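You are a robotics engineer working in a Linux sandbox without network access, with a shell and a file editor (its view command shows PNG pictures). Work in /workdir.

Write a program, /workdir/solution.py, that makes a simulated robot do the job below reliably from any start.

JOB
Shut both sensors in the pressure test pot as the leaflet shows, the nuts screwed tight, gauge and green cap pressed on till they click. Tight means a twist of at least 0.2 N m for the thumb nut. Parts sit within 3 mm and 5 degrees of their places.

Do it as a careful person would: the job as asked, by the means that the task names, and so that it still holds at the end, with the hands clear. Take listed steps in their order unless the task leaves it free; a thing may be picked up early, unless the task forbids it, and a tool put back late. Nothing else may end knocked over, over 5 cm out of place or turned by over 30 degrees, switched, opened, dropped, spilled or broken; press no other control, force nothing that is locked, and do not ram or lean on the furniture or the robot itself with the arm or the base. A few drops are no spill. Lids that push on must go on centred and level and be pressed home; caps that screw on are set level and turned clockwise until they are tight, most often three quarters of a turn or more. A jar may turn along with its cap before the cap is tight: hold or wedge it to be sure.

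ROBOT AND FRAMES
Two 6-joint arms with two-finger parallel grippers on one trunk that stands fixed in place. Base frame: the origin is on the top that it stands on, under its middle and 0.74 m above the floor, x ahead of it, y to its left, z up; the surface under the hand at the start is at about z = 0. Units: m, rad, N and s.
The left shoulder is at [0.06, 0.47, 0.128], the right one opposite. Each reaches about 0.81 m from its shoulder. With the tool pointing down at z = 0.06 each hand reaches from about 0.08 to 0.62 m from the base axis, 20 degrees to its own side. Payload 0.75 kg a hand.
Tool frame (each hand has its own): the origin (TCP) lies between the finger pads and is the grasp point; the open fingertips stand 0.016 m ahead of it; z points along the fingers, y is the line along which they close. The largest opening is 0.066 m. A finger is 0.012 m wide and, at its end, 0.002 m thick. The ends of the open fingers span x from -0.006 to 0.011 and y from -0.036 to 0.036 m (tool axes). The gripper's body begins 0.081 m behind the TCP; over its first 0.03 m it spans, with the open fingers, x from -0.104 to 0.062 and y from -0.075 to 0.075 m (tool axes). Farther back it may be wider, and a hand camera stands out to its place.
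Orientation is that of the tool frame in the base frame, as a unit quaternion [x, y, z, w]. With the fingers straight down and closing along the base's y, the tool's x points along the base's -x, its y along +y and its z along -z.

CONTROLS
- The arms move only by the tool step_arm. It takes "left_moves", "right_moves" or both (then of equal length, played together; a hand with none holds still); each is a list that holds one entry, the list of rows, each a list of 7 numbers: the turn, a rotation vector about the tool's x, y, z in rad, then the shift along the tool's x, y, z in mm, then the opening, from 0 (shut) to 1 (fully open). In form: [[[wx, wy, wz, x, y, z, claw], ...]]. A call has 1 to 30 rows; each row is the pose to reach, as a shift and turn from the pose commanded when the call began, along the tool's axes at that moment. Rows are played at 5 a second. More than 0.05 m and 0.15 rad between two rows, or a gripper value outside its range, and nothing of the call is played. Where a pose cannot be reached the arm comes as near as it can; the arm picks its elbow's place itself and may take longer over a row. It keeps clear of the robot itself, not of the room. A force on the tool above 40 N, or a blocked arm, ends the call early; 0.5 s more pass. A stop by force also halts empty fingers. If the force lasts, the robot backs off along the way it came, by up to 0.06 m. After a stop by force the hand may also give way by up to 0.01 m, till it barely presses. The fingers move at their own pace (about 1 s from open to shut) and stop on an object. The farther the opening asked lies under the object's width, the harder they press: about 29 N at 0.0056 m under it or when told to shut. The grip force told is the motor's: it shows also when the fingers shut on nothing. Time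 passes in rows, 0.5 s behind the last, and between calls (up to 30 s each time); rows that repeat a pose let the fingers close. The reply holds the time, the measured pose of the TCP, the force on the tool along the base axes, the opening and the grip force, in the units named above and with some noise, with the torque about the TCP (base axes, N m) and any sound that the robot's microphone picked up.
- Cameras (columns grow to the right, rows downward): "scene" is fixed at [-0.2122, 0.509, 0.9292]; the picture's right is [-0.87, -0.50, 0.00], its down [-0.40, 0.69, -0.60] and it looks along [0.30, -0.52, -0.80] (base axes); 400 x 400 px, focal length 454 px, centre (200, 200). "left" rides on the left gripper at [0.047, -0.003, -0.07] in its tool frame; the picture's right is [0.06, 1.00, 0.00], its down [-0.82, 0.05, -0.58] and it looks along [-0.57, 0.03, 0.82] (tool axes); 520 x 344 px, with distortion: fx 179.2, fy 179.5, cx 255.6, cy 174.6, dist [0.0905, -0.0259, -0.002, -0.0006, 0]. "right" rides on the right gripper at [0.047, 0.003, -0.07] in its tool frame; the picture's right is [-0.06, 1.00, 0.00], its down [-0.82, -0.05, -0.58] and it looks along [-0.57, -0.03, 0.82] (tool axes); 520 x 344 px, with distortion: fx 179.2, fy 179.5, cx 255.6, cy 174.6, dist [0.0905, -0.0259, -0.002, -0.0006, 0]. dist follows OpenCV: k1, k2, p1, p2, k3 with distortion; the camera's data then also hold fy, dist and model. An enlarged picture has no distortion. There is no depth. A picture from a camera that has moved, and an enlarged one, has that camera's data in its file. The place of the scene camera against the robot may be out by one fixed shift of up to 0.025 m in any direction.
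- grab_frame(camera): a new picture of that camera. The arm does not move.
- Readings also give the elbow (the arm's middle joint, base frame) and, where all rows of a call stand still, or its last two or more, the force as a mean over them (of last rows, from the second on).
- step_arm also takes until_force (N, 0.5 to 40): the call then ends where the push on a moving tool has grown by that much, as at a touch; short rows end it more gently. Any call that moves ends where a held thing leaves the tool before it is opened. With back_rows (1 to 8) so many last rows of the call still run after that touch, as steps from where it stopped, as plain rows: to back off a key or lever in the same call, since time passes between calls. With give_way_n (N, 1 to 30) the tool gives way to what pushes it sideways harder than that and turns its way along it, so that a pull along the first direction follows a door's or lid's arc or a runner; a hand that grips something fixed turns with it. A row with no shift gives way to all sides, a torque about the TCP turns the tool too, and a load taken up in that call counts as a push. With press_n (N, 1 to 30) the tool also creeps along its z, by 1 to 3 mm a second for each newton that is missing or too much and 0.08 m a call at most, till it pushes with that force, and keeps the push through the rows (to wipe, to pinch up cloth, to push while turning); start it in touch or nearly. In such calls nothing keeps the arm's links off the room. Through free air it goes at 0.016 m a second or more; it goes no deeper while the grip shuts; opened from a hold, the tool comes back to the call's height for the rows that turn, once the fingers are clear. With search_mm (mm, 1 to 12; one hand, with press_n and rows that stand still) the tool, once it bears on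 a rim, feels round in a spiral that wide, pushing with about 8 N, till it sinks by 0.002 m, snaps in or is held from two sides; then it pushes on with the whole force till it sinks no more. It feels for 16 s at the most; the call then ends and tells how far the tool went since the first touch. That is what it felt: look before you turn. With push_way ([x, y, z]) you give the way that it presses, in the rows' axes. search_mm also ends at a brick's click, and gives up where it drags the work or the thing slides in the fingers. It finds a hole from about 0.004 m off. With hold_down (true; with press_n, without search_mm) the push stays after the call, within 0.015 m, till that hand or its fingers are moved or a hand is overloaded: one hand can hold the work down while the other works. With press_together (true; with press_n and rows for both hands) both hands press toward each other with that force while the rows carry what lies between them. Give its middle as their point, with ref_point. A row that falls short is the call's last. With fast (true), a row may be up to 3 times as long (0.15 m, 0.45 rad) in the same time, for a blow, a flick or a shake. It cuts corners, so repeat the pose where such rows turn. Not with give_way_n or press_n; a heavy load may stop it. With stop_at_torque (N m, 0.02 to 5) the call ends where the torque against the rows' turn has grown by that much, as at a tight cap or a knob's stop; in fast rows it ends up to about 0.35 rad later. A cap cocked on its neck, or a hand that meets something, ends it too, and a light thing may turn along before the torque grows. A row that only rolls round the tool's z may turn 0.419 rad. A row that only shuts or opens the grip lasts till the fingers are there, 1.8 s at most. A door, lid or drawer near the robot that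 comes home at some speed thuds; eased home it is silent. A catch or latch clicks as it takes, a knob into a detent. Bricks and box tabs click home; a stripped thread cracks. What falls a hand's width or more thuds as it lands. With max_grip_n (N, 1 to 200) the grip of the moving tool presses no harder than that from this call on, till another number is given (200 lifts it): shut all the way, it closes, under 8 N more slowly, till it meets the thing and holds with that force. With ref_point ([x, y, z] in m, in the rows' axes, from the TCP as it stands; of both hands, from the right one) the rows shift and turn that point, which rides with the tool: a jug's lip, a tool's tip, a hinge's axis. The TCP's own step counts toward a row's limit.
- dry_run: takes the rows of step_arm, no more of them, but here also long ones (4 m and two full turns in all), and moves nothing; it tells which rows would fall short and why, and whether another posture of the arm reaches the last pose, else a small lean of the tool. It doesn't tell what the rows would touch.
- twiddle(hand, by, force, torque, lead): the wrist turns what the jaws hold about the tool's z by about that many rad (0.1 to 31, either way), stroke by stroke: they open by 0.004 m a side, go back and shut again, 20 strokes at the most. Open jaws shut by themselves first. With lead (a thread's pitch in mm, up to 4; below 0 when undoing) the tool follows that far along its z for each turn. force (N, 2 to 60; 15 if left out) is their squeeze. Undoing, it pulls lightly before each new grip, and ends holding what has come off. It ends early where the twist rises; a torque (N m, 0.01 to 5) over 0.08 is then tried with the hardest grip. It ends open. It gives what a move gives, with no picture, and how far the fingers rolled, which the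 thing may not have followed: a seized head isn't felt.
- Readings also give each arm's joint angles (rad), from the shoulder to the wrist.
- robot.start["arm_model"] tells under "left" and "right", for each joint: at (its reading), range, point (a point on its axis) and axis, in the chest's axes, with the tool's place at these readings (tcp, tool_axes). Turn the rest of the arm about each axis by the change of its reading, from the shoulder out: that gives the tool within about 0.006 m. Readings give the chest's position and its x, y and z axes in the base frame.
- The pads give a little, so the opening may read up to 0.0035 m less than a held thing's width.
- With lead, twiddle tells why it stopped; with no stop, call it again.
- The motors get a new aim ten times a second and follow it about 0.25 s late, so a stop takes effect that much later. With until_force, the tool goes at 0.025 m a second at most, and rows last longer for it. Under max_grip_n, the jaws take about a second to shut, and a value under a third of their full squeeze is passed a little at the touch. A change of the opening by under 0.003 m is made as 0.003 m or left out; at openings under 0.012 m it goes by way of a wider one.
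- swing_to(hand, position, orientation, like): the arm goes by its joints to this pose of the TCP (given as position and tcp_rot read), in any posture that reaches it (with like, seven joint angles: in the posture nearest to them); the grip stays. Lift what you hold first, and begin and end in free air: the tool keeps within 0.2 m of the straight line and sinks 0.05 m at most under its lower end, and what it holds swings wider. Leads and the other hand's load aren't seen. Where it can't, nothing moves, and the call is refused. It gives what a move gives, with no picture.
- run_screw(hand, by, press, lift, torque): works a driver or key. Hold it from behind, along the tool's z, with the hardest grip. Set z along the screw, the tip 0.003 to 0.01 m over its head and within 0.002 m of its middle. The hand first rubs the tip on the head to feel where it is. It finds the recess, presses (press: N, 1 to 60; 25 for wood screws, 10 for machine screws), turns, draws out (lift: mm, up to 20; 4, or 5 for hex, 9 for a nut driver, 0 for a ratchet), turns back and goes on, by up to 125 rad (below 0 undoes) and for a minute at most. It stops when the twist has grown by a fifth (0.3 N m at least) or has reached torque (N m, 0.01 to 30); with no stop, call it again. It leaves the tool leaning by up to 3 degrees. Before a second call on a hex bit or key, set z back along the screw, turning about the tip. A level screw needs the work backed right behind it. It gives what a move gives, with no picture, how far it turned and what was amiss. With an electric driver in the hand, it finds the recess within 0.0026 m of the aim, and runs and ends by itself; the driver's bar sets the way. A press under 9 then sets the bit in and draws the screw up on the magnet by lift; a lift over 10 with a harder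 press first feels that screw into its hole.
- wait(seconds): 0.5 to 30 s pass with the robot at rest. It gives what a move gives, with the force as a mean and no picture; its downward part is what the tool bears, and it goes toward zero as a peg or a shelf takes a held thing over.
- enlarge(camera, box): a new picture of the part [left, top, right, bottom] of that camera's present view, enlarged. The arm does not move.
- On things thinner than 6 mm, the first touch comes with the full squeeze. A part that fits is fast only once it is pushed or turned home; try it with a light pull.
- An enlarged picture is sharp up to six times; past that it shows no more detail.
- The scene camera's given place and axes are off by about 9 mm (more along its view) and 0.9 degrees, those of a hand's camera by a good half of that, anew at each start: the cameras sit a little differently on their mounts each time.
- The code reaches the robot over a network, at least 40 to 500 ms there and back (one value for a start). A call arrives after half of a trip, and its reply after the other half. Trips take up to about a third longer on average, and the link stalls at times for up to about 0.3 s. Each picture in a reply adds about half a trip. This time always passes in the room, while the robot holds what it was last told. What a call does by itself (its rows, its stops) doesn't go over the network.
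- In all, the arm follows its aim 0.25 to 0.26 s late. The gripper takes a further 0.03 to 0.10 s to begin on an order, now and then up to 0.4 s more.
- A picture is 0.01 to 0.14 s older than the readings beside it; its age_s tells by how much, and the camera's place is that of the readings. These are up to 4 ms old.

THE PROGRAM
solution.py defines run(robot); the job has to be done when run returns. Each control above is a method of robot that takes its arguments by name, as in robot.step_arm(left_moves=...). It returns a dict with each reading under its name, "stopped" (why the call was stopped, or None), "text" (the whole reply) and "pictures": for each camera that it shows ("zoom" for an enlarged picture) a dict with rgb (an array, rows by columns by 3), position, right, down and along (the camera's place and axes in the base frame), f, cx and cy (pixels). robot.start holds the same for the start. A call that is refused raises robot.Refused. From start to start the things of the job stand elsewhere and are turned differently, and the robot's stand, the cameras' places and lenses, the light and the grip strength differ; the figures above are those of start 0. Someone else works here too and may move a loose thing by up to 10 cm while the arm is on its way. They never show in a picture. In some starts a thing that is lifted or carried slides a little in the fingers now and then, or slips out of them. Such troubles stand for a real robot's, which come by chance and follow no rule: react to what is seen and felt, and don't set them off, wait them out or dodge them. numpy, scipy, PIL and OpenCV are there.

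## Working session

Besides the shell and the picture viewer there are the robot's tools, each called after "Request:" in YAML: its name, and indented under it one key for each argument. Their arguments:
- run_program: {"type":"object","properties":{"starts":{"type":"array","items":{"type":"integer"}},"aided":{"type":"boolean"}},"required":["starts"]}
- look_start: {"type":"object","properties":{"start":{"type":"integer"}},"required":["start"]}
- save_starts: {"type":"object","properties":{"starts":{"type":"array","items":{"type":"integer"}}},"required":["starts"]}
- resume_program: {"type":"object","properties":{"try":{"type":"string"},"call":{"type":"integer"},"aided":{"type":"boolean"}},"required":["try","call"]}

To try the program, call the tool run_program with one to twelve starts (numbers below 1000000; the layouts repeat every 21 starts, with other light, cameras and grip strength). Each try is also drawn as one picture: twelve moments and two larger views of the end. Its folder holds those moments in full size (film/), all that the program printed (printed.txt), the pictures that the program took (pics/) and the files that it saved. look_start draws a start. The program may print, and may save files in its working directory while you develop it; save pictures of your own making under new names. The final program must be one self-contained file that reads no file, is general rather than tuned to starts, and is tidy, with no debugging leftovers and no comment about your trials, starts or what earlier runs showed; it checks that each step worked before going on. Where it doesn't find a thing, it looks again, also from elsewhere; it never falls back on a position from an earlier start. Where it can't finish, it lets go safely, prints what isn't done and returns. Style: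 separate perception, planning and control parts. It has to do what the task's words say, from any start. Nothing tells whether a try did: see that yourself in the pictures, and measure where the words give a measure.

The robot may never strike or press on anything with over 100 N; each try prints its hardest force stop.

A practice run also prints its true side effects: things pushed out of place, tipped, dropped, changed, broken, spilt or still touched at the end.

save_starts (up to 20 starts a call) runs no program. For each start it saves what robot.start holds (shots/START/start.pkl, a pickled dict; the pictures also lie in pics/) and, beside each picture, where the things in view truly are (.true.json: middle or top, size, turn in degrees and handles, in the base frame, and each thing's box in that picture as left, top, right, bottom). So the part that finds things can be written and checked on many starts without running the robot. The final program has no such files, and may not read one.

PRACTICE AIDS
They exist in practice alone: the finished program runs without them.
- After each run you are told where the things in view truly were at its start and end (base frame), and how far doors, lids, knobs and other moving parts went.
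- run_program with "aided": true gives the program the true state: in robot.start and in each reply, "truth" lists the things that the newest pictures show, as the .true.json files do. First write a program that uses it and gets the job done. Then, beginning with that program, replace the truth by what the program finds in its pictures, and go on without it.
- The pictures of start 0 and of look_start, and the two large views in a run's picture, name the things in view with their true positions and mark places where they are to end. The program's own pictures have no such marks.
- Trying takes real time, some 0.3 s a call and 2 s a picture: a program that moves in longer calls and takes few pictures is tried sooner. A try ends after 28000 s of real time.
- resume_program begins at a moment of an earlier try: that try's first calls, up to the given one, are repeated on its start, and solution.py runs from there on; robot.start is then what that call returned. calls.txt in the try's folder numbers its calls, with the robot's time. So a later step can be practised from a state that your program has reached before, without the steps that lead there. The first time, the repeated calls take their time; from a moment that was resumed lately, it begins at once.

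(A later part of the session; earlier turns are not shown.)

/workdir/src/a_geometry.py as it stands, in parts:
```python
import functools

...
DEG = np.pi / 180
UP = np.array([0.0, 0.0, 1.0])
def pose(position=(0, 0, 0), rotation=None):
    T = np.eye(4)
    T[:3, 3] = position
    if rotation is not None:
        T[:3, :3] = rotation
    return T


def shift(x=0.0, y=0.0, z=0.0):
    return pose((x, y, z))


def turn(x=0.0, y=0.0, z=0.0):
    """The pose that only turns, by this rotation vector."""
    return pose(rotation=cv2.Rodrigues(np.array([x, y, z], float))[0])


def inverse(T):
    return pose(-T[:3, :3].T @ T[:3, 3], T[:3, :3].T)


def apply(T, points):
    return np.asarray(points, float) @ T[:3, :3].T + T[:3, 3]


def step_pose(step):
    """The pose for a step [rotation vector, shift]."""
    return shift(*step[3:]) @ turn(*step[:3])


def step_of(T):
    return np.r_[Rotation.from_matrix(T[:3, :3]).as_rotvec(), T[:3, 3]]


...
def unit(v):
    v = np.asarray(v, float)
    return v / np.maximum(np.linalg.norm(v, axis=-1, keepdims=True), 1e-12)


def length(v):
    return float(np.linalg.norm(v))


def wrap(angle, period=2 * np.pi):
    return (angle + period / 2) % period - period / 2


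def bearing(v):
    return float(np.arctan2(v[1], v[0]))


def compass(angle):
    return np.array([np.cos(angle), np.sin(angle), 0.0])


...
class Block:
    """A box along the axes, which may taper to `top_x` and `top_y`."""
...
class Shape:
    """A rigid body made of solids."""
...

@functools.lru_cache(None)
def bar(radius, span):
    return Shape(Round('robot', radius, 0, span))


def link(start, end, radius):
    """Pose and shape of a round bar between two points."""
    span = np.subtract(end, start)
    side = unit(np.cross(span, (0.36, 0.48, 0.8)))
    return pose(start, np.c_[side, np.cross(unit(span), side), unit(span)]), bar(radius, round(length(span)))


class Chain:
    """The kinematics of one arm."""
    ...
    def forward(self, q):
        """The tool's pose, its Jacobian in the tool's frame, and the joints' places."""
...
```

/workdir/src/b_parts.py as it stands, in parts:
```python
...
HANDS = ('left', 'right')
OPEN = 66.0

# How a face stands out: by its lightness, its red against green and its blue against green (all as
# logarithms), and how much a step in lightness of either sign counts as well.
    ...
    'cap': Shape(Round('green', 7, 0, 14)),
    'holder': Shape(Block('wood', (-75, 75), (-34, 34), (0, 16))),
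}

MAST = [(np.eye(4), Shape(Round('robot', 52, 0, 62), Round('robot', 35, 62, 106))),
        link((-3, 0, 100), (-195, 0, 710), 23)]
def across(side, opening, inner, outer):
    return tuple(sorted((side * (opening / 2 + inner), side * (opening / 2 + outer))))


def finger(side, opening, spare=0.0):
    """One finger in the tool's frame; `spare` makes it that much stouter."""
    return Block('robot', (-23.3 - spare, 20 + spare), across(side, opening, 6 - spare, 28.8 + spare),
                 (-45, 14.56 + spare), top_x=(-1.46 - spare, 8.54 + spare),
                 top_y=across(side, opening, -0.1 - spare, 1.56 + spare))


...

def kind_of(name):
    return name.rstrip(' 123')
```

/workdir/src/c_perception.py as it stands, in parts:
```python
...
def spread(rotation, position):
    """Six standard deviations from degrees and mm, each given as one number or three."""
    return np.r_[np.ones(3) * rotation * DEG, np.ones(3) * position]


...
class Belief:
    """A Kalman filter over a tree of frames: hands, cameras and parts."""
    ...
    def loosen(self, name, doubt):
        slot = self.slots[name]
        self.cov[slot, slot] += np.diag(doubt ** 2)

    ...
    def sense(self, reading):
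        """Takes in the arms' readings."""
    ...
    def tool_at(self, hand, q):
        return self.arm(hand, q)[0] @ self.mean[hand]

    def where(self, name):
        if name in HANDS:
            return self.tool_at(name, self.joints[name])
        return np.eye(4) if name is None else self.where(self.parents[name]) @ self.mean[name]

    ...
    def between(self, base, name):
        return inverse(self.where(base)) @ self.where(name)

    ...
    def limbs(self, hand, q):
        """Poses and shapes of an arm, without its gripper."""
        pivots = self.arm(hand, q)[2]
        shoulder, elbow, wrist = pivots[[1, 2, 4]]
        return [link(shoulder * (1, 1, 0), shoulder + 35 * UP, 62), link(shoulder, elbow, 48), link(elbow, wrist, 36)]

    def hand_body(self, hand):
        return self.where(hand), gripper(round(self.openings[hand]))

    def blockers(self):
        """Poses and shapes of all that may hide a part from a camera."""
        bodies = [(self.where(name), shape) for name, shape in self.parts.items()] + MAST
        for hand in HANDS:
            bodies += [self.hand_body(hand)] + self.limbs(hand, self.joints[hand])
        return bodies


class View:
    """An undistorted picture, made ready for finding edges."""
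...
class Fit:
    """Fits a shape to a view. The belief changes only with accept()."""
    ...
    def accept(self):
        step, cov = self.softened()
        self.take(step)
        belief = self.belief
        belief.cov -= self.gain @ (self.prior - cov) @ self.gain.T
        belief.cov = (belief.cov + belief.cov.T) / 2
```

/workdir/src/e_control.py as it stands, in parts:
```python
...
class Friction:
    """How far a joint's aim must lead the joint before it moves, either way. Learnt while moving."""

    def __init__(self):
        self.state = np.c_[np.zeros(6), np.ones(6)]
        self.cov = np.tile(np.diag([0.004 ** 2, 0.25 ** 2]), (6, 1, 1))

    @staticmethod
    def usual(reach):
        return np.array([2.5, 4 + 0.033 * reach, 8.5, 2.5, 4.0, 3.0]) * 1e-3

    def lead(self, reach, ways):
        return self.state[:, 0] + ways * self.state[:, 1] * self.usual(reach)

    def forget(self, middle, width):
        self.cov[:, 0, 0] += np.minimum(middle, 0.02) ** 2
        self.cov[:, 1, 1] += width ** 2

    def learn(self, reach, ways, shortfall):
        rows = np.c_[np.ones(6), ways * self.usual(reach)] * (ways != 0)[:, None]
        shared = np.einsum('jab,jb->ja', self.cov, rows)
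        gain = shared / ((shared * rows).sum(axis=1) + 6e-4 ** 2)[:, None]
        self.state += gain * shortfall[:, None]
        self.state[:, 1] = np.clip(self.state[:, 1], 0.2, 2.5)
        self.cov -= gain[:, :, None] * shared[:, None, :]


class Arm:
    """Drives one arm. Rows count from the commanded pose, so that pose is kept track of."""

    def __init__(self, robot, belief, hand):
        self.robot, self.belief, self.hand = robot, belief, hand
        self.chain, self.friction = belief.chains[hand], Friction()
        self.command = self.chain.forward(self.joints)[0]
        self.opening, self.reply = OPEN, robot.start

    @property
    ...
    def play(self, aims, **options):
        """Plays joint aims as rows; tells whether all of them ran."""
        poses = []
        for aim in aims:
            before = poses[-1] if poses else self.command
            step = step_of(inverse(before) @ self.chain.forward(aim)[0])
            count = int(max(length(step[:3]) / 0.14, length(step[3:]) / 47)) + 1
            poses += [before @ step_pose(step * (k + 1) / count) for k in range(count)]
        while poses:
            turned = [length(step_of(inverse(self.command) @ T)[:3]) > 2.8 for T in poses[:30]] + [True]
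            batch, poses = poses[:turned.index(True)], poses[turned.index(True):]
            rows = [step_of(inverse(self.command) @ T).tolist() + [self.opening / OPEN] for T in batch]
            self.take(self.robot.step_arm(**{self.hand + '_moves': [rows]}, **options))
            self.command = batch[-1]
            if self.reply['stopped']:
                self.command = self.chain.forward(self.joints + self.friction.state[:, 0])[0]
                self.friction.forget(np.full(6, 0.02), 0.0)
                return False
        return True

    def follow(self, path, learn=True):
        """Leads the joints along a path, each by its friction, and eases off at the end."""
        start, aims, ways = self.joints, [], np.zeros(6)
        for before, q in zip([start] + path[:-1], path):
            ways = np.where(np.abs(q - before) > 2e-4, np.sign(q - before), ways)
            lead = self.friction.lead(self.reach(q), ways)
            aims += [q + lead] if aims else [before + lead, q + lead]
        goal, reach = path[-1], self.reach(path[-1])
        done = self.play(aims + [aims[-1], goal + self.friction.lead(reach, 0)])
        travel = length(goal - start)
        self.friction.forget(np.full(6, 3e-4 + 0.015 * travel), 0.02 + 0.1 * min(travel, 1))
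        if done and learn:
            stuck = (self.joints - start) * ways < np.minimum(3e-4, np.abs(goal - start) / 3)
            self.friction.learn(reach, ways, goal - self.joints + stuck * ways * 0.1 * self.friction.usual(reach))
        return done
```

View /workdir/v/a.png

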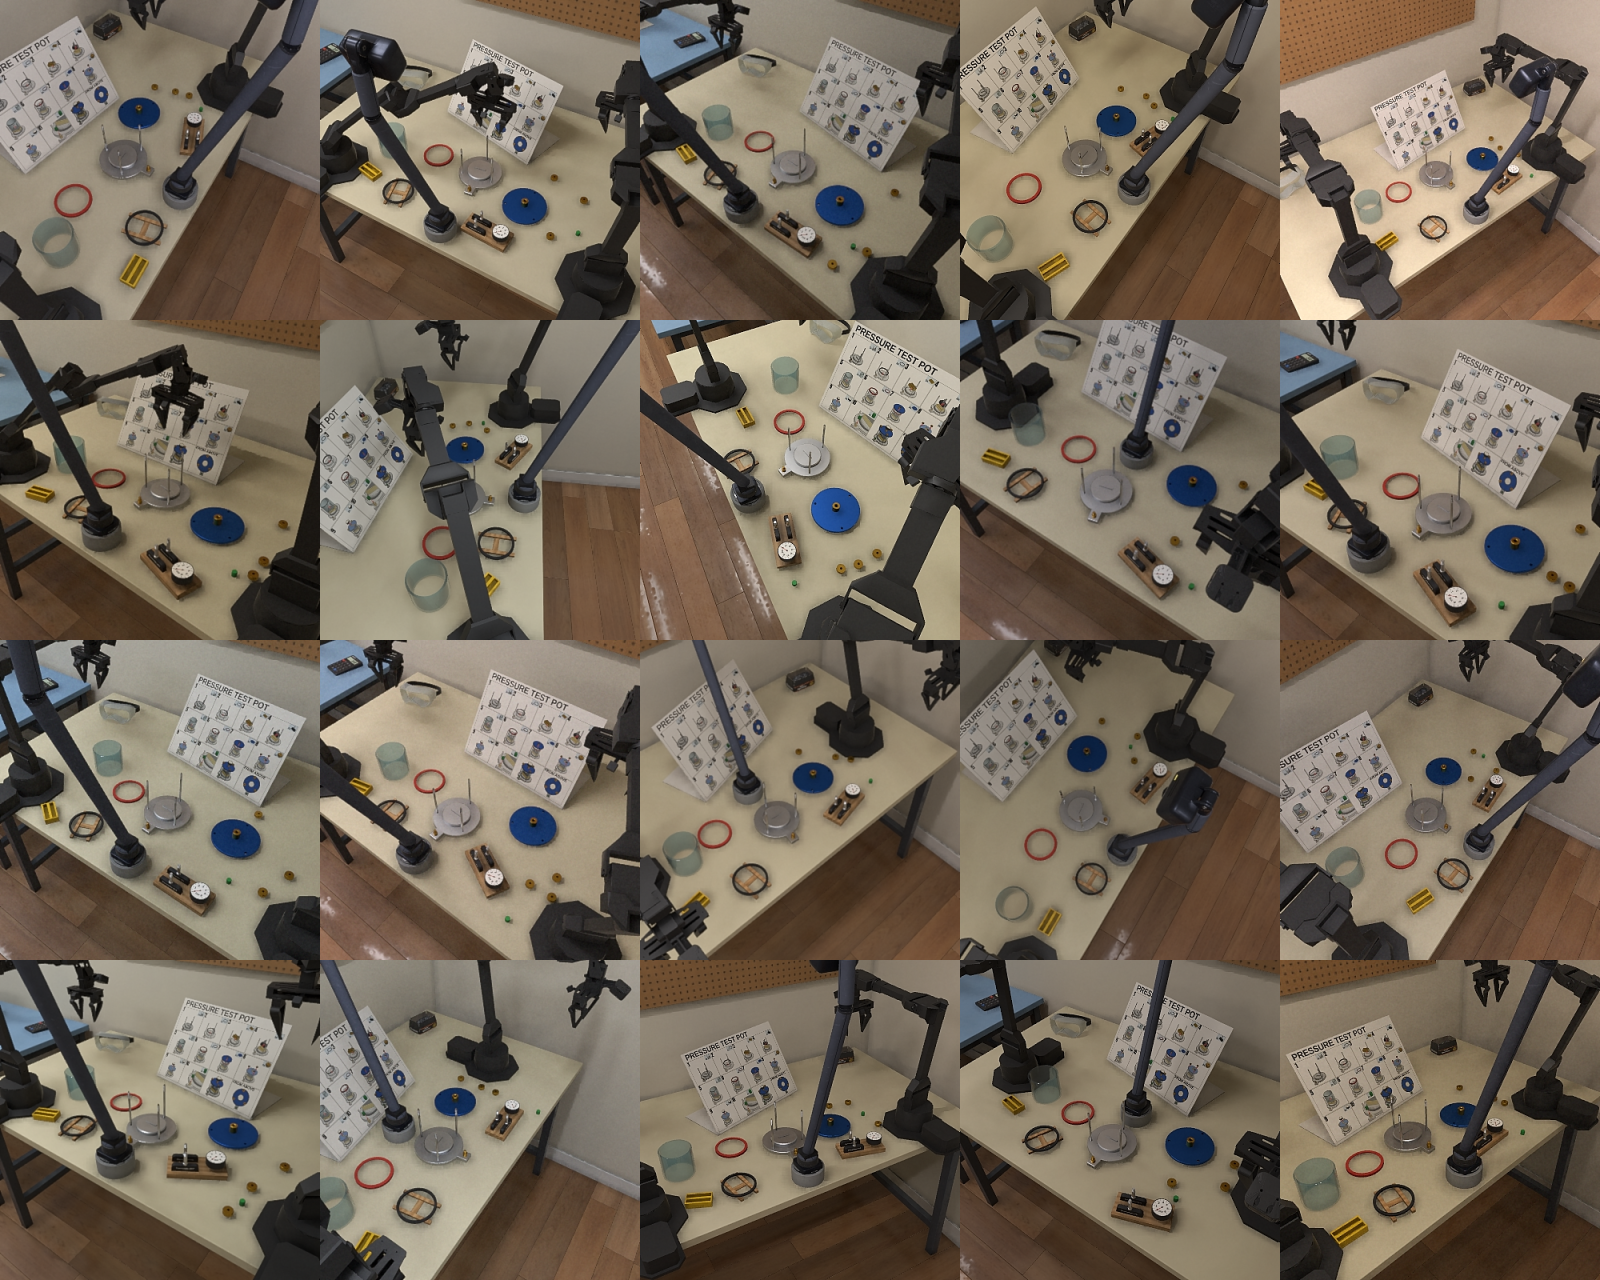

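```bash
cd /workdir && python3 - <<'EOF'
import re
p='src/b_parts.py'; s=open(p).read()
old=s[s.index("@functools.lru_cache(None)\ndef gripper"):s.index("def kind_of")]
new='''@functools.lru_cache(None)
def gripper(opening):
    """The fingers, and the rest of the hand with its cameras, for an opening in whole mm."""
    return Shape(finger(1, opening, 0.4), finger(-1, opening, 0.4)), Shape(
        *[Block('robot', (-25, 22), across(side, opening, 4, 38), (-73, -42)) for side in (1, -1)],
        Block('robot', (-19, 19), (-75, 75), (-102, -72)),
        Block('robot', (-43, -19), (-13, 13), (-135, -85)),
        Block('robot', (-110, -58), (-26, 26), (-145, -88)),
        Block('robot', (19, 64), (-14, 14), (-112, -82)),
        Block('robot', (-42, 32), (-36, 36), (-225, -102)))


'''
s=s.replace(old,new)
s=s.replace("OPEN = 66.0\n","OPEN = 66.0\nFINGERTIP = np.array([3.5, 0.0, 14.56])\n")
s=s.replace("    'holder': Shape(Block('wood', (-75, 75), (-34, 34), (0, 16))),\n","    'holder': Shape(Block('wood', (-75, 75), (-34, 34), (0, 16))),\n    'leaflet': Shape(Block('white', (-210, 210), (-97, 97), (0, 265), top_y=(34, 42))),\n")
s+='''

def other_than(hand):
    return HANDS[1 - HANDS.index(hand)]
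'''
open(p,'w').write(s)
p='src/c_perception.py'; s=open(p).read()
s=s.replace('''    def hand_body(self, hand):
        return self.where(hand), gripper(round(self.openings[hand]))
''','''    def arm_bodies(self, hand):
        T = self.where(hand)
        return [(T, shape) for shape in gripper(round(self.openings[hand]))] + self.limbs(hand, self.joints[hand])

    def carried_by(self, frame):
        return [name for name in self.parts if self.parents[name] == frame]
''')
s=s.replace('''        bodies = [(self.where(name), shape) for name, shape in self.parts.items()] + MAST
        for hand in HANDS:
            bodies += [self.hand_body(hand)] + self.limbs(hand, self.joints[hand])
        return bodies
''','''        bodies = [(self.where(name), shape) for name, shape in self.parts.items()] + MAST
        return bodies + [body for hand in HANDS for body in self.arm_bodies(hand)]
''')
s+='''

class Eyes:
    """Takes pictures and keeps the belief true to them."""

    SHARES = {'base': 0.4, 'gauge': 0.35, 'holder': 0.4, 'sensor': 0.45, 'leaflet': 0.4}

    def __init__(self, robot, belief):
        self.robot, self.belief = robot, belief
        self.lenses = robot.start['pictures']

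    def box(self, camera, points):
        """The part of the camera's picture that shows these points."""
        lens = self.lenses[camera]
        size = np.array(lens['rgb'].shape[1::-1], float)
        local = apply(inverse(self.belief.where(camera + ' camera')), points)
        xy = local[:, :2] / np.maximum(local[:, 2:], 10)
        k1, k2 = lens.get('dist', (0, 0))[:2]
        r2 = np.minimum((xy ** 2).sum(axis=1, keepdims=True), 2.0)
        pixels = np.clip(xy * (1 + k1 * r2 + k2 * r2 ** 2) * lens['f'] + (lens['cx'], lens['cy']), 0, size)
        low, high = pixels.min(axis=0), pixels.max(axis=0)
        half = size / 2 * np.clip(((high - low + 16) / size).max(), 1 / 5, 1)
        middle = np.clip((low + high) / 2, half, size - half)
        return np.round(np.r_[middle - half, middle + half]).astype(int).tolist()

    def view(self, camera, points=None):
        """A picture of these points, or of all that the camera sees."""
        box = [0, 0, *self.lenses[camera]['rgb'].shape[1::-1]] if points is None else self.box(camera, points)
        return View(self.belief, camera, self.robot.enlarge(camera=camera, box=box)['pictures']['zoom'])

    def good(self, fit):
        return fit.count >= 12 and fit.share >= self.SHARES.get(kind_of(fit.name), 0.55) and fit.surprise < 30

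    def confirm(self, view, name):
        """Whether the view shows the part where it is believed to be; if so, that is learnt from."""
        fit = Fit(self.belief, view, name)
        if self.good(fit):
            fit.accept()
        return self.good(fit)

    def follow(self, view, name, doubt):
        """As confirm, but the part may have moved by `doubt`."""
        if self.confirm(view, name):
            return True
        cov = self.belief.cov.copy()
        self.belief.loosen(name, doubt)
        if self.confirm(view, name):
            return True
        self.belief.cov = cov
        return False

    def look(self, camera, *names):
        """Takes a picture of these parts and tells which parts it shows."""
        belief = self.belief
        view = self.view(camera, np.vstack([apply(belief.where(name), belief.parts[name].points) for name in names]))
        seen = set()
        for name in sorted(belief.parts, key=lambda name: name not in names):
            if name not in names:
                found = name != 'leaflet' and self.confirm(view, name)
            else:
                found = self.follow(view, name, spread(5, 4) if belief.parents[name] else spread((0, 0, 6), (6, 6, 0)))
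            if found:
                seen.add(name)
        return seen

    def measure_fingers(self, hand):
        """Learns how the camera sits on the hand from where it sees the fingers."""
        opening = self.belief.openings[hand]
        shape = Shape(finger(1, opening), finger(-1, opening))
        view = self.view(hand, apply(self.belief.where(hand), shape.points[shape.points[:, 2] > -20]))
        for _ in range(2):
            fit = Fit(self.belief, view, hand, shape)
            if fit.share > 0.35:
                fit.accept()
'''
open(p,'w').write(s)
EOF
cat > src/e_planning.py <<'EOF'


# ======================================================================
# Planning: grasps, viewpoints and paths that keep clear of everything.
# ======================================================================

DOWN = turn(y=np.pi)


class Trouble(Exception):
    """A step cannot go on as planned."""


def gap_between(A, a, B, b, limit):
    """The distance between two placed shapes, or `limit` if it is more."""
    T = inverse(B) @ A
    if length(apply(T, a.middle) - b.middle) > a.radius + b.radius + limit:
        return limit
    for T, first, second in ((T, a, b), (inverse(T), b, a)):
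        points = apply(T, first.points)
        points = points[np.all((points > second.low - abs(limit)) & (points < second.high + abs(limit)), axis=1)]
        if len(points):
            limit = min(limit, second.distance(points).min())
    return limit


class Room:
    """All that one arm has to keep clear of."""

    FAR = 40.0

    def __init__(self, belief, hand, ignore=()):
        self.belief, self.hand, self.chain = belief, hand, belief.chains[hand]
        carried = belief.carried_by(hand)
        self.load = [(belief.mean[name], belief.parts[name]) for name in carried]
        self.things = [(belief.where(name), shape) for name, shape in belief.parts.items()
                       if name not in carried and name not in ignore]
        self.robot = list(MAST)
        if other_than(hand) not in ignore:
            self.robot += belief.arm_bodies(other_than(hand))
        self.pedestal = belief.limbs(hand, self.chain.home)[0]

    def gap(self, T, shape, bodies):
        gap = min(self.FAR, apply(T, shape.points)[:, 2].min())
        for B, body in bodies:
            gap = gap_between(T, shape, B, body, gap)
        return gap

    def gaps(self, q, opening):
        """The clearances of the fingers, of the rest of the arm, and of what the hand carries."""
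        T, bodies = self.belief.tool_at(self.hand, q), self.things + self.robot
        fingers, palm = gripper(round(opening))
        _, upper_arm, forearm = self.belief.limbs(self.hand, q)
        own = [self.pedestal, upper_arm]
        arm = min(self.gap(T, palm, bodies + own), self.gap(*forearm, bodies))
        load = min([self.gap(T @ held, shape, bodies + own) for held, shape in self.load], default=self.FAR)
        return np.array([self.gap(T, fingers, bodies + own), arm, load])

    def strain(self, q):
        """How awkward a posture is: near a joint's limit, stretched out, or with a straight wrist."""
        wrist = self.chain.forward(q)[2][4]
        stretch = length(wrist - self.chain.shoulder)
        margin = min(self.chain.margin(q), abs(q[4]) - 0.25)
        if margin < 0.1 or stretch > 597:
            return np.inf
        return max(0.0, 0.45 - margin) * 6 + (max(0.0, stretch - 555) / 25) ** 2

    def cost(self, T, opening, rise=0.0):
        """How bad it is to work at T, coming from `rise` above it."""
        total = 0.0
        for height in {0.0, rise / 2, rise}:
            q = self.belief.joints_for(self.hand, shift(z=height) @ T)
            if q is None or self.strain(q) == np.inf:
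                return np.inf
            fingers, arm, _ = self.gaps(q, opening)
            if fingers < 0.3 or arm < 3:
                return np.inf
            total = max(total, self.strain(q) + max(0.0, 3 - fingers) + (max(0.0, 25 - arm) / 9) ** 2)
        return total

    def is_clear(self, path, opening, needed):
        for a, b in zip(path, path[1:]):
            count = int(np.abs(b - a) @ (500, 500, 400, 200, 250, 120) / 18) + 1
            for k in sorted(range(1, count + 1), key=lambda k: -(k & -k)):
                if np.any(self.gaps(a + (b - a) * k / count, opening) < needed):
                    return False
        return True

    def raised(self, q, height):
        """The posture with the tool lifted to this height, and drawn in as far as that takes."""
        T = self.belief.tool_at(self.hand, q)
        inward = unit((self.chain.shoulder - T[:3, 3]) * (1, 1, 0))
        for back in range(0, 200, 20):
            lifted = self.belief.joints_for(self.hand, pose(max(0, height - T[2, 3]) * UP + back * inward) @ T, q)
            if lifted is not None and self.strain(lifted) < 3:
                return lifted
        return q

    def route(self, goal, opening):
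        """Joint waypoints to the goal: up, across and down, as low as is safe."""
        start = self.belief.joints[self.hand]
        ends = np.minimum(self.gaps(start, opening), self.gaps(goal, opening))
        lowest = min(self.belief.tool_at(self.hand, q)[2, 3] for q in (start, goal))
        rng = np.random.default_rng(0)
        for margin in (24, 14):
            needed = np.minimum(margin, ends - 2)
            for rise in (0, 30, 60, 90, 120, 160, 200, 250):
                path = [start, self.raised(start, lowest + rise), self.raised(goal, lowest + rise), goal]
                if self.is_clear(path, opening, needed):
                    return path[1:]
        for _ in range(60):
            first, last = (self.raised(q, rng.uniform(100, 330)) for q in (start, goal))
            via = first + (last - first) * rng.uniform(0, 1, 6)
            via[[1, 2, 4]] = self.chain.home[[1, 2, 4]] + rng.normal(0, 0.3, 3)
            path = [start, first, via, last, goal]
            if self.chain.margin(via) > 0.1 and self.is_clear(path, opening, needed):
                return path[1:]
        raise Trouble('the %s hand has no clear way' % self.hand)

    def viewpoint(self, target, distances, elevations, heading=None, turns=(0, 20, -20, 40, -40)):
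        """A free posture from which the hand's camera sees the target; the first choices are preferred."""
        if heading is None:
            heading = bearing(target - self.chain.shoulder)
        eye = self.belief.mean[self.hand + ' camera'][:3, 3]
        choices = sorted(itertools.product(*map(enumerate, (distances, elevations, turns))),
                         key=lambda choice: sum(rank for rank, _ in choice))
        for (_, distance), (_, elevation), (_, swing) in choices:
            way = heading + swing * DEG
            sight = compass(way) * np.cos(elevation * DEG) - UP * np.sin(elevation * DEG)
            T = pose(target - distance * sight) @ turn(z=way) @ DOWN @ turn(y=(elevation - 72) * DEG) @ pose(-eye)
            q = self.belief.joints_for(self.hand, T)
            if q is not None and self.strain(q) < 1 and self.gaps(q, OPEN).min() >= 30:
                return q
        return None


class Handling:
    """How a kind of part is taken: the fingertips go to one of `points` and close along one of `bearings`."""

    def __init__(self, width, points, bearings=(0, 180), leans=(0, 15, -15, 30, -30), folds=24, spare=14.0):
        self.width, self.opening, self.folds = width, min(OPEN, width + spare), folds
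        self.styles = sorted(
            (((lean / 15) ** 2 * 0.5 + abs(point[0]) / 30,
              shift(*point) @ turn(z=way * DEG) @ DOWN @ turn(y=lean * DEG) @ pose(-FINGERTIP))
             for point, way, lean in itertools.product(points, bearings, leans)), key=lambda style: style[0])

    def spins(self):
        return [turn(z=2 * np.pi * k / self.folds) for k in range(self.folds)]


HANDLING = {
    'lower seal': Handling(7.0, [(0, 49, 2.0)], leans=(0, 10, -10)),
    'cradle': Handling(42.0, [(x, 0, 8) for x in (0, 13, -13, 25, -25)], folds=2),
    'sensor': Handling(8.2, [(0, 0, 52)], range(0, 360, 20), folds=2),
    'barrel': Handling(4.7, [(0, 47.65, 72)]),
    'upper seal': Handling(8.6, [(0, 49.7, 3.0)], leans=(0, 10, -10)),
    'lid': Handling(21.8, [(0, 0, 19)], range(0, 120, 20), folds=3),
    'nut': Handling(24.7, [(0, 0, 6.5)], [0], [0]),
    'gauge': Handling(49.8, [(0, 0, 25)], [0]),
    'cap': Handling(14.0, [(0, 0, 5)], [0], (0, 15, -15, 25, -25, 35, -35, 45, -45, 55, -55)),
}


def plan_transfer(belief, name, place, rise, hands=HANDS):
    """The best hand, its pose against the part, and the part's pose at its place; or None."""
    handling, source = HANDLING[kind_of(name)], belief.where(name)
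    spins, best, lowest = handling.spins(), None, np.inf
    for hand in hands:
        room = Room(belief, hand, ignore=(name, other_than(hand)))
        for awkwardness, style in handling.styles:
            if awkwardness >= lowest:
                break
            taking = [room.cost(source @ spin @ style, handling.opening, 30) for spin in spins]
            if awkwardness + min(taking) >= lowest:
                continue
            putting = [room.cost(place @ spin @ style, handling.width + 8, rise) for spin in spins]
            for (first, cost), (last, more) in itertools.product(zip(spins, taking), zip(spins, putting)):
                roll = wrap(bearing((place @ last)[:3, 0]) - bearing((source @ first)[:3, 0]))
                total = awkwardness + cost + more + 0.1 * abs(roll)
                if total < lowest:
                    best, lowest = (hand, first @ style, place @ last @ inverse(first)), total
    return best
EOF
git init -q 2>/dev/null; rm -f src/e_control.py
cat > src/f_control.py <<'EOF'


# ======================================================================
# Control: moving soft joints with friction to where they are wanted.
# ======================================================================

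class Friction:
    """How far a joint's aim must lead the joint before it moves, either way. Learnt while moving."""

    def __init__(self):
        self.state = np.c_[np.zeros(6), np.ones(6)]
        self.cov = np.tile(np.diag([0.01 ** 2, 0.3 ** 2]), (6, 1, 1))

    @staticmethod
    def usual(reach):
        return np.array([2.5, 4 + 0.03 * reach, 8.0, 2.5, 4.0, 3.0]) * 1e-3

    def lead(self, reach, ways):
        return self.state[:, 0] + ways * self.state[:, 1] * self.usual(reach)

    def forget(self, amount):
        self.cov[:, 0, 0] += min(amount, 0.02) ** 2
        self.cov[:, 1, 1] += 0.02 ** 2

    def learn(self, reach, ways, shortfall):
        rows = np.c_[np.ones(6), ways * self.usual(reach)] * (ways != 0)[:, None]
        shared = np.einsum('jab,jb->ja', self.cov, rows)
        gain = shared / ((shared * rows).sum(axis=1) + 1e-3 ** 2)[:, None]
        self.state += gain * shortfall[:, None]
        self.state[:, 1] = np.clip(self.state[:, 1], 0.3, 2.5)
        self.cov -= gain[:, :, None] * shared[:, None, :]


class Arm:
    """Drives one arm. Rows count from the commanded pose, so that pose is kept track of."""

    STIFFNESS = np.array([80.0, 80.0, 80.0, 10.0, 10.0, 10.0])

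    def __init__(self, robot, belief, hand):
        self.robot, self.belief, self.hand = robot, belief, hand
        self.chain, self.friction = belief.chains[hand], Friction()
        self.command = self.chain.forward(self.joints)[0]
        self.opening, self.reply = OPEN, robot.start

    @property
    def joints(self):
        return self.belief.joints[self.hand]

    @property
    def tool(self):
        return self.belief.where(self.hand)

    @property
    def width(self):
        return self.belief.openings[self.hand]

    def lead(self, q, ways=0):
        return self.friction.lead(self.reach(q), ways)

    def reach(self, q):
        return length((self.chain.forward(q)[0][:3, 3] - self.chain.shoulder)[:2])

    def joints_for(self, T):
        q = self.belief.joints_for(self.hand, T, self.joints)
        if q is None or self.chain.margin(q) < 0:
            raise Trouble('the %s hand cannot reach' % self.hand)
        return q

    def take(self, reply):
        self.reply = reply
        self.belief.sense(reply)

    def play(self, aims, **options):
        """Plays joint aims as rows; tells whether all of them ran."""
        poses = []
        for aim in aims:
            before = poses[-1] if poses else self.command
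            step = step_of(inverse(before) @ self.chain.forward(aim)[0])
            count = int(max(length(step[:3]) / 0.14, length(step[3:]) / 47)) + 1
            poses += [before @ step_pose(step * (k + 1) / count) for k in range(count)]
        return self.play_poses(poses, **options)

    def play_poses(self, poses, **options):
        while poses:
            turned = [length(step_of(inverse(self.command) @ T)[:3]) > 2.8 for T in poses[:30]] + [True]
            batch, poses = poses[:turned.index(True)], poses[turned.index(True):]
            rows = [step_of(inverse(self.command) @ T).tolist() + [self.opening / OPEN] for T in batch]
            self.take(self.robot.step_arm(**{self.hand + '_moves': [rows]}, **options))
            self.command = batch[-1]
            if self.reply['stopped']:
                self.command = self.chain.forward(self.joints + self.lead(self.joints))[0]
                self.friction.forget(0.02)
                return False
        return True

    def follow(self, path, free=True):
        """Leads the joints along a path, each by its friction, and eases off at the end."""
        start, aims, ways, run = self.joints, [], np.zeros(6), np.zeros(6)
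        for before, q in zip([start] + path[:-1], path):
            turned = (np.abs(q - before) > 1e-4) & (np.sign(q - before) != ways)
            ways, run = np.where(turned, np.sign(q - before), ways), np.where(turned, 0, run) + np.abs(q - before)
            aims += [q + self.lead(q, ways)] if aims else [before + self.lead(q, ways), q + self.lead(q, ways)]
        goal = path[-1]
        done = self.play(aims + [aims[-1], goal + self.lead(goal)])
        self.friction.forget(2.5e-3 + 0.015 * length(goal - start))
        if done and free:
            self.friction.learn(self.reach(goal), ways * (run > 4e-3), goal - self.joints)
        return done

    def travel(self, waypoints, pace=35.0):
        """Goes by joint waypoints, easing in and out of each, at about `pace` mm a row."""
        path = []
        for a, b in zip([self.joints] + waypoints, waypoints):
            step = step_of(inverse(self.chain.forward(a)[0]) @ self.chain.forward(b)[0])
            count = int(1.4 * max(length(step[3:]), 270 * np.abs(b - a).max()) / pace) + 2
            if np.abs(b - a).max() > 1e-3:
                path += [a + (b - a) * (1 - np.cos(np.pi * k / count)) / 2 for k in range(1, count + 1)]
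        if path and not self.follow(path):
            raise Trouble('the %s arm was stopped on its way' % self.hand)

    def go(self, goal, ignore=()):
        self.travel(Room(self.belief, self.hand, ignore).route(goal, self.width))

    def line(self, start, end, pace):
        """The joints along a straight line between two poses of the tool."""
        step = step_of(inverse(start) @ end)
        count = int(max(length(step[3:]), 200 * length(step[:3])) / pace) + 1
        return [self.joints_for(start @ step_pose(step * k / count)) for k in range(1, count + 1)]

    def glide(self, T, pace=10.0, free=True):
        return self.follow(self.line(self.tool, T, pace), free)

    def approach(self, T, beyond=0.0, free=True):
        """Backs off and comes down to T, and on `beyond` it, dragging every joint the same way each time."""
        q = self.joints_for(T)
        rise = self.joints_for(shift(z=8) @ T) - q
        J = self.chain.forward(q)[1]
        ways = np.where(np.abs(rise) > 2e-3, np.sign(rise), np.where(T[2, :3] @ J[3:] < -50, -1, 1))
        back = ways * np.maximum(np.abs(rise), (6e-3, 10e-3, 8e-3, 7e-3, 8e-3, 10e-3))
        deeper = self.line(T, shift(z=-beyond) @ T, 3.0) if beyond else []
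        return self.follow([q + back, q + back, q + back / 2, q] + deeper, free)

    def miss(self, T, point):
        """How far a point of the tool is from where it would be with the tool at T, and the angle between."""
        return apply(self.tool, point) - apply(T, point), length(step_of(inverse(T) @ self.tool)[:3])

    def settle(self, T, within, point=FINGERTIP):
        """Repeats the approach until the point is this near its aim sideways."""
        for _ in range(7):
            if not self.approach(T):
                raise Trouble('the %s arm was stopped' % self.hand)
            offset, angle = self.miss(T, point)
            if length(offset[:2]) < within and abs(offset[2]) < 0.5 + 1.5 * within and angle < 0.004 + 0.006 * within:
                return True
        return False

    def set_opening(self, opening):
        self.opening = opening
        self.play_poses([self.command])
EOF
sed -i 's/^import functools$/import functools\nimport itertools/' src/a_geometry.py
cat > dev_head.py <<'EOF'


# ---------------------------------------------------------------- dev harness (not part of the final program)
import pickle, time, os, traceback
np.set_printoptions(precision=2,suppress=True,linewidth=170)
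DM=np.array([1/DEG]*3+[1]*3)
TN={'test pot base':'base','lower seal':'lower seal','upper seal':'upper seal','sensor cradle':'cradle','clear barrel':'barrel','pot lid':'lid','thumb nut':'nut','pressure gauge':'gauge','inlet cap':'cap','finished sensor':'sensor','sensor holder':'holder','leaflet':'leaflet'}
def truth_pose(t):
    c=np.array(t['centre'])*1000
    T=shift(c[0],c[1],t['foot_top_z'][0]*1000)@turn(z=t['yaw']*DEG)
    return T@shift(y=15) if TN[t['name']]=='base' else T
class Logged:
    def __init__(s,robot,n=0):
        s._r=robot; s.start=robot.start; s.n=n; s.log=[]; s.truth=list(robot.start.get('truth') or []); s.last=s.truth; s.Refused=robot.Refused
    def __getattr__(s,k):
        f=getattr(s._r,k)
        def call(**kw):
            s.n+=1
            r=f(**kw)
            if r.get('truth'): s.truth+=r['truth']; s.last=r['truth']
            q=dict(r); q['pictures']={c:{a:b for a,b in p.items() if a!='rgb'} for c,p in (r.get('pictures') or {}).items()}
            s.log.append((s.n,k,kw,q))
            if r.get('stopped'): print('  [%d] STOPPED'%s.n,r['stopped'])
            if r.get('sound') or r.get('sounds'): print('  [%d] SOUND'%s.n,r.get('sound'),r.get('sounds'))
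            return r
        return call
def patch(cls,name):
    def deco(fn):
        orig=getattr(cls,name)
        setattr(cls,name,lambda self,*a,**k: fn(orig,self,*a,**k))
    return deco
EOF
cat > e10.py <<'EOF'
def run(robot):
    robot=Logged(robot); B=Belief(robot.start); rng=np.random.default_rng(0)
    A={h:Arm(robot,B,h) for h in HANDS}
    def dn(x,y,z,yaw=0): return shift(x,y,z)@turn(z=yaw*DEG)@DOWN
    for h,pts in (('left',[(540,470,150),(330,430,60),(450,300,200)]),('right',[(530,-400,140),(300,-500,60),(230,-480,30)])):
        a=A[h]
        for p in pts:
            T=dn(*p); a.travel([B.joints_for(h,shift(z=50)@T)])
            print(h,p,'travel miss',a.miss(shift(z=50)@T,FINGERTIP)[0],'scale',a.friction.state[:,1])
            for k in range(5):
                a.approach(T); o,an=a.miss(T,FINGERTIP); print('   ',o,'%.2f'%(an/DEG),(B.joints_for(h,T)-a.joints)*1e3)
            for k in range(2):
                a.approach(T,4,free=False); o,an=a.miss(shift(z=-4)@T,FINGERTIP); print('   plunge',o,'%.2f'%(an/DEG))
    # stiffness: press on the table with shut fingers
    a=A['right']; a.set_opening(0)
    for p in [(330,-520,30),(480,-470,30)]:
        a.travel([B.joints_for('right',dn(p[0],p[1],80))]); a.glide(dn(*p)); 
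        q0=None
        for z in (20,10,0,-10,-20,-30,-40,-50):
            aim=B.joints_for('right',dn(p[0],p[1],z)); aim=aim+a.lead(aim)
            if not a.play([aim,aim,aim]): break
            r=a.reply; F=np.r_[r['right_ft_torque'],r['right_contact_force']]
            T,J,_=a.chain.forward(a.joints); R=T[:3,:3]; Jw=np.vstack([R@J[:3],R@J[3:]/1000])
            print(z,T[:3,3],'F',F[3:],'tau',Jw.T@F,'lag',(aim-a.joints)*1e3)
        a.glide(dn(p[0],p[1],60),free=False)
    print(r['text'])
    pickle.dump(robot.log,open('log.pkl','wb'))
EOF
cat src/*.py dev_head.py e10.py > solution.py; python3 -c "import solution"
```

```text
(no output)
```

Request:
run_program:
  starts: [0]
  aided: true

```text
start 0: the program ran to its end; ended at 148 s after 62 calls; force stops 2, the hardest at 47 N; side effects: none; picture: runs/014_start0/film.png
truly, at the start (base frame, m): test pot base middle [0.195, -0.022, 0.065], turned -90.0 degrees; lower seal middle [0.031, 0.144, 0.012], turned -80.0 degrees; sensor cradle middle [-0.01, 0.258, 0.01], turned -88.0 degrees; finished sensor middle [0.041, -0.19, 0.038], turned -68.0 degrees; finished sensor middle [0.072, -0.177, 0.038], turned -68.0 degrees; clear barrel middle [0.189, 0.306, 0.045], turned -89.0 degrees; upper seal middle [0.254, 0.171, 0.004], turned -85.0 degrees; pot lid middle [0.273, -0.213, 0.018], turned -80.0 degrees; thumb nut middle [0.216, -0.366, 0.008], turned -96.0 degrees; thumb nut middle [0.164, -0.373, 0.008], turned -81.0 degrees; thumb nut middle [0.292, -0.349, 0.008], turned -85.0 degrees; pressure gauge middle [0.085, -0.254, 0.027], turned -68.0 degrees; safety goggles middle [0.6, 0.54, 0.037], turned -76.0 degrees; sensor holder middle [0.068, -0.212, 0.008],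 turned -68.0 degrees; leaflet middle [0.499, -0.048, 0.133], turned -98.0 degrees
truly, at the end (base frame, m): test pot base middle [0.195, -0.022, 0.065], turned -90.0 degrees; lower seal middle [0.031, 0.144, 0.012], turned -80.0 degrees; sensor cradle middle [-0.01, 0.258, 0.01], turned -88.0 degrees; finished sensor middle [0.041, -0.19, 0.038], turned -68.0 degrees; finished sensor middle [0.072, -0.177, 0.038], turned -68.0 degrees; clear barrel middle [0.189, 0.306, 0.045], turned -89.0 degrees; upper seal middle [0.254, 0.171, 0.004], turned -85.0 degrees; pot lid middle [0.273, -0.213, 0.018], turned -80.0 degrees; thumb nut middle [0.216, -0.366, 0.008], turned -96.0 degrees; thumb nut middle [0.164, -0.373, 0.008], turned -81.0 degrees; thumb nut middle [0.292, -0.349, 0.008], turned -85.0 degrees; pressure gauge middle [0.085, -0.254, 0.027], turned -68.0 degrees; box of wood screws middle [0.64, -0.55, 0.026], turned -98.0 degrees; safety goggles middle [0.6, 0.54, 0.037], turned -76.0 degrees; leaflet middle [0.499, -0.048, 0.133], turned -98.0 degrees
21 -0.4   0.17] 0.06
   plunge [-0.48 -0.94  0.4 ] 0.28
right (230, -480, 30) travel miss [-0.07 -0.87 -1.04] scale [1.04 1.06 1.01 1.   1.01 1.05]
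    [0.3  0.71 1.22] 0.34 [-4.54  8.33 -0.81  0.28 -1.58 -5.28]
    [1.08 0.39 0.91] 0.26 [-2.62  2.46  2.24 -0.07 -0.7  -0.54]
    [-0.48 -1.15 -1.8 ] 0.19 [ 5.51 -7.23 -2.6   1.46  6.95  5.79]
    [-0.57  0.22  1.16] 0.22 [ 2.22  7.95 -0.83 -3.57 -5.3   6.5 ]
    [-0.5   1.81  0.39] 0.38 [-13.34   2.38  -0.11   3.18  -3.83 -21.51]
   plunge [ 0.77 -0.59 -0.66] 0.23
   plunge [ 1.92 -0.77  0.04] 0.29
20 [ 333.91 -520.6    24.  ] F [1.7 0.4 3.5] tau [ 0.18 -1.01 -1.29  0.12 -0.2   0.02] lag [ -1.37   7.79   8.61 -11.29  -3.56   4.5 ]
10 [ 334.28 -520.69   15.83] F [-1.5  0.1 13.3] tau [-0.03 -3.17 -1.88 -0.04  0.63 -0.02] lag [ -1.3   13.11  10.67 -11.34  -9.65   4.55]
  [54] STOPPED stopped in row 3 (right hand): the force on the tool passed its limit at 47 N (the readings are from after the stop); the commanded pose is now the measured one
20 [ 482.22 -470.39   26.49] F [2.9 0.1 2.3] tau [ 0.06 -1.02 -1.38  0.02 -0.34 -0.02] lag [-1.25  1.23  6.17 -9.64 -3.64  0.64]
10 [ 483.18 -470.29   19.  ] F [2.1 0.3 4.4] tau [ 0.17 -1.87 -1.67 -0.   -0.22 -0.04] lag [ -1.31   6.67   7.06 -10.16  -4.25   0.72]
0 [ 483.58 -470.2    15.82] F [-4.7 -0.9 21.1] tau [-0.37 -7.79 -3.01 -0.13  1.47 -0.01] lag [ -1.51  18.8   14.12 -10.25 -23.43   0.68]
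  [61] STOPPED stopped in row 3 (right hand): the force on the tool passed its limit at 44 N (the readings are from after the stop); the commanded pose is now the measured one
t: 144.2
left_position: [0.4505, 0.3001, 0.1979]
left_tcp_rot: [-0.002, 1.0, 0.001, 0.002]
left_contact_force: [-0.3, 0.8, -0.3]
left_mean force: [0.31, -0.06, 0.13]
left_ft_torque: [-0.03, 0.05, 0.01]
left_gripper_width: 0.066
left_grasp_force: 0.1
left_joint angles: [0.412, 0.227, 0.0, 1.375, -0.003, 1.538, 0.415]
left_elbow: [0.1752, 0.4199, 0.4069]
right_position: [0.4836, -0.4702, 0.0158]
right_tcp_rot: [0.0, 1.0, 0.002, 0.01]
right_contact_force: [-4.7, -0.9, 21.1]
right_mean force: [-4.64, -0.3, 17.82]
right_ft_torque: [0.02, 0.62, 0.01]
right_gripper_width: 0.0
right_grasp_force: 0.1
right_joint angles: [-0.002, 0.393, 0.0, 1.766, 0.003, 0.962, -0.003]
right_elbow: [0.2299, -0.4699, 0.382]
right joints allow a turn about the tool's z of: [2.967, -2.967]
chest position: [0.0, 0.0, 0.128]
chest axes: [[1.0, 0.0, 0.0003], [0.0, 1.0, -0.0003], [-0.0003, 0.0003, 1.0]]
stops so far: 1, the hardest at 47 N
```

```bash
cd /workdir && head -48 runs/014_start0/printed.txt
```

```text
left (540, 470, 150) travel miss [ 2.29 -0.24 -5.16] scale [1.   0.89 0.97 1.   1.01 1.  ]
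    [-2.63  0.5   0.4 ] 0.16 [  1.13   8.52 -12.34  -0.14   1.82  -0.86]
    [ 0.21 -0.22 -0.22] 0.38 [ 0.29  1.32 -2.82 -1.78  4.16  6.23]
    [-0.93 -0.69 -0.17] 0.39 [-2.28  0.88 -2.02  1.97 -2.05 -8.04]
    [ 2.23  0.81 -0.52] 0.17 [ 1.59 -8.79 12.41  0.14 -3.72  4.58]
    [-0.37 -0.94  1.7 ] 0.17 [-1.22  2.68  1.4  -1.69 -3.15  1.07]
   plunge [ 0.57  1.1  -0.  ] 0.13
   plunge [-0.64  0.85 -1.21] 0.11
left (330, 430, 60) travel miss [-0.22  1.51 -0.27] scale [1.   0.85 0.69 1.   1.01 1.  ]
    [-0.66  0.9   2.33] 0.54 [-1.9  10.67 -2.27  7.36 -3.64 -0.65]
    [ 0.28  0.41 -1.01] 0.26 [ 4.55 -3.97  0.27 -4.51  2.06  5.12]
    [ 0.2  -0.01  0.52] 0.08 [ 0.09  0.19  1.91  0.02 -2.59 -1.21]
    [ 0.78  0.87 -0.79] 0.19 [ 5.58 -4.72  2.03 -3.09  1.17  5.88]
    [-1.74 -0.89  0.53] 0.33 [ -6.6    4.22  -2.58   3.81  -4.41 -12.86]
   plunge [ 0.95 -0.18  0.61] 0.47
   plunge [ 0.49  0.   -0.02] 0.54
left (450, 300, 200) travel miss [ 1.12 -0.67 -4.69] scale [1.01 1.07 0.69 1.   1.02 1.  ]
    [ 0.72 -0.62  0.28] 0.34 [-2.41  0.4   0.43  3.44  3.9  -1.36]
    [0.11 1.55 1.2 ] 0.10 [ 4.2   2.19  0.9  -1.48 -2.74  3.56]
    [ 0.04  0.49 -0.92] 0.07 [ 1.01  0.73 -4.11  0.17  3.7  -0.13]
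    [-1.16 -0.39  0.1 ] 0.30 [-2.16 -0.    0.3   0.49 -4.55 -5.18]
    [ 1.02 -0.26  0.59] 0.38 [-0.81 -4.41  8.22  2.3  -4.79  5.22]
   plunge [-0.6   0.6  -0.92] 0.20
   plunge [ 1.09  0.52 -0.42] 0.32
right (530, -400, 140) travel miss [ 0.29  0.62 -5.84] scale [1.   0.95 1.   1.   1.   1.  ]
    [-0.67 -0.39 -0.58] 0.49 [ 3.73 -0.72 -0.89 -7.03 -2.33  7.46]
    [1.66 0.76 1.59] 0.24 [-1.58 -2.56  9.48  1.17 -2.87 -1.25]
    [ 0.03  0.29 -0.5 ] 0.06 [-0.51 -0.38 -1.07 -0.19  1.58 -1.49]
    [ 0.05  1.08 -0.21] 0.27 [-3.53  0.04 -0.75  2.95  1.84 -7.31]
    [ 0.28 -1.6   0.4 ] 0.30 [ 4.23  0.01  1.32 -1.92 -1.35  9.42]
   plunge [-2.2  -0.78  0.3 ] 0.35
   plunge [-2.12 -0.7   0.11] 0.19
right (300, -500, 60) travel miss [-2.52  1.45 -1.32] scale [1.   0.89 1.   1.   1.   1.  ]
    [1.1  0.17 2.19] 0.32 [-0.9   5.36  3.72 -0.49 -3.77  1.07]
    [0.63 0.37 0.42] 0.28 [ 1.74 -0.08  1.82 -4.93 -0.57  2.13]
    [0.46 0.17 0.51] 0.24 [-2.23  2.26 -0.13  1.82  1.4  -5.14]
    [ 0.47 -0.17  0.28] 0.24 [ 2.98 -2.14  3.23 -3.58 -2.77  7.66]
    [ 0.21  0.45 -0.8 ] 0.14 [-2.93 -1.27 -2.    1.39  4.83 -5.28]
   plunge [-0.21 -0.4   0.17] 0.06
   plunge [-0.48 -0.94  0.4 ] 0.28
right (230, -480, 30) travel miss [-0.07 -0.87 -1.04] scale [1.04 1.06 1.01 1.   1.01 1.05]
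    [0.3  0.71 1.22] 0.34 [-4.54  8.33 -0.81  0.28 -1.58 -5.28]
    [1.08 0.39 0.91] 0.26 [-2.62  2.46  2.24 -0.07 -0.7  -0.54]
    [-0.48 -1.15 -1.8 ] 0.19 [ 5.51 -7.23 -2.6   1.46  6.95  5.79]
    [-0.57  0.22  1.16] 0.22 [ 2.22  7.95 -0.83 -3.57 -5.3   6.5 ]
    [-0.5   1.81  0.39] 0.38 [-13.34   2.38  -0.11   3.18  -3.83 -21.51]
   plunge [ 0.77 -0.59 -0.66] 0.23
   plunge [ 1.92 -0.77  0.04] 0.29
```

```bash
cd /workdir && cat > e11.py <<'EOF'
def run(robot):
    robot=Logged(robot); B=Belief(robot.start); rng=np.random.default_rng(0)
    A={h:Arm(robot,B,h) for h in HANDS}
    def dn(x,y,z,yaw=0): return shift(x,y,z)@turn(z=yaw*DEG)@DOWN
    A['left'].travel([B.joints_for('left',dn(260,470,220))]); A['right'].travel([B.joints_for('right',dn(260,-470,220))])
    def mv(rows):
        r=robot.step_arm(left_moves=[[list(map(float,x))+[1.0] for x in rows]],right_moves=[[list(map(float,x))+[1.0] for x in rows]]); B.sense(r)
        return np.array([[B.where(h)[1,3],B.joints[h][5]*1e3-B.joints[h][0]*1e3] for h in HANDS])
    Y=np.array([0,0,0,0,1.,0]); Z=np.array([0,0,1e-3,0,0,0])
    def show(tag,cmd,res,col):
        res=np.array(res)[:,:,col]; print(tag); print(' cmd',np.array(cmd)); 
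        for i in (0,1): print(' res',res[:,i]-res[0,i])
    res=[]; 
    for k in range(14): mv([-10*Y]); res.append(mv([5*Y,10.3*Y]))
    show('two calls +0.3',np.arange(14)*.3,res,0)
    res=[mv([-10*Y,-10*Y,-5*Y,.3*Y,.3*Y]) for k in range(14)]; show('one call +0.3',np.arange(14)*.3,res,0)
    res=[mv([-40*Z,-40*Z,-20*Z,1.3*Z,1.3*Z]) for k in range(14)]; show('roll +1.3',np.arange(14)*1.3,res,1)
    d=rng.uniform(-2,2,14); res=[mv([-10*Y,-10*Y,-5*Y,x*Y,x*Y]) for x in d]; show('random',np.cumsum(d)-d[0],res,0)
    res=[mv([.3*Y]) for k in range(14)]; show('ramp',np.arange(14)*.3,res,0)
    pickle.dump(robot.log,open('log.pkl','wb'))
EOF
cat src/*.py dev_head.py e11.py > solution.py; python3 -c "import solution"
```

```text
(no output)
```

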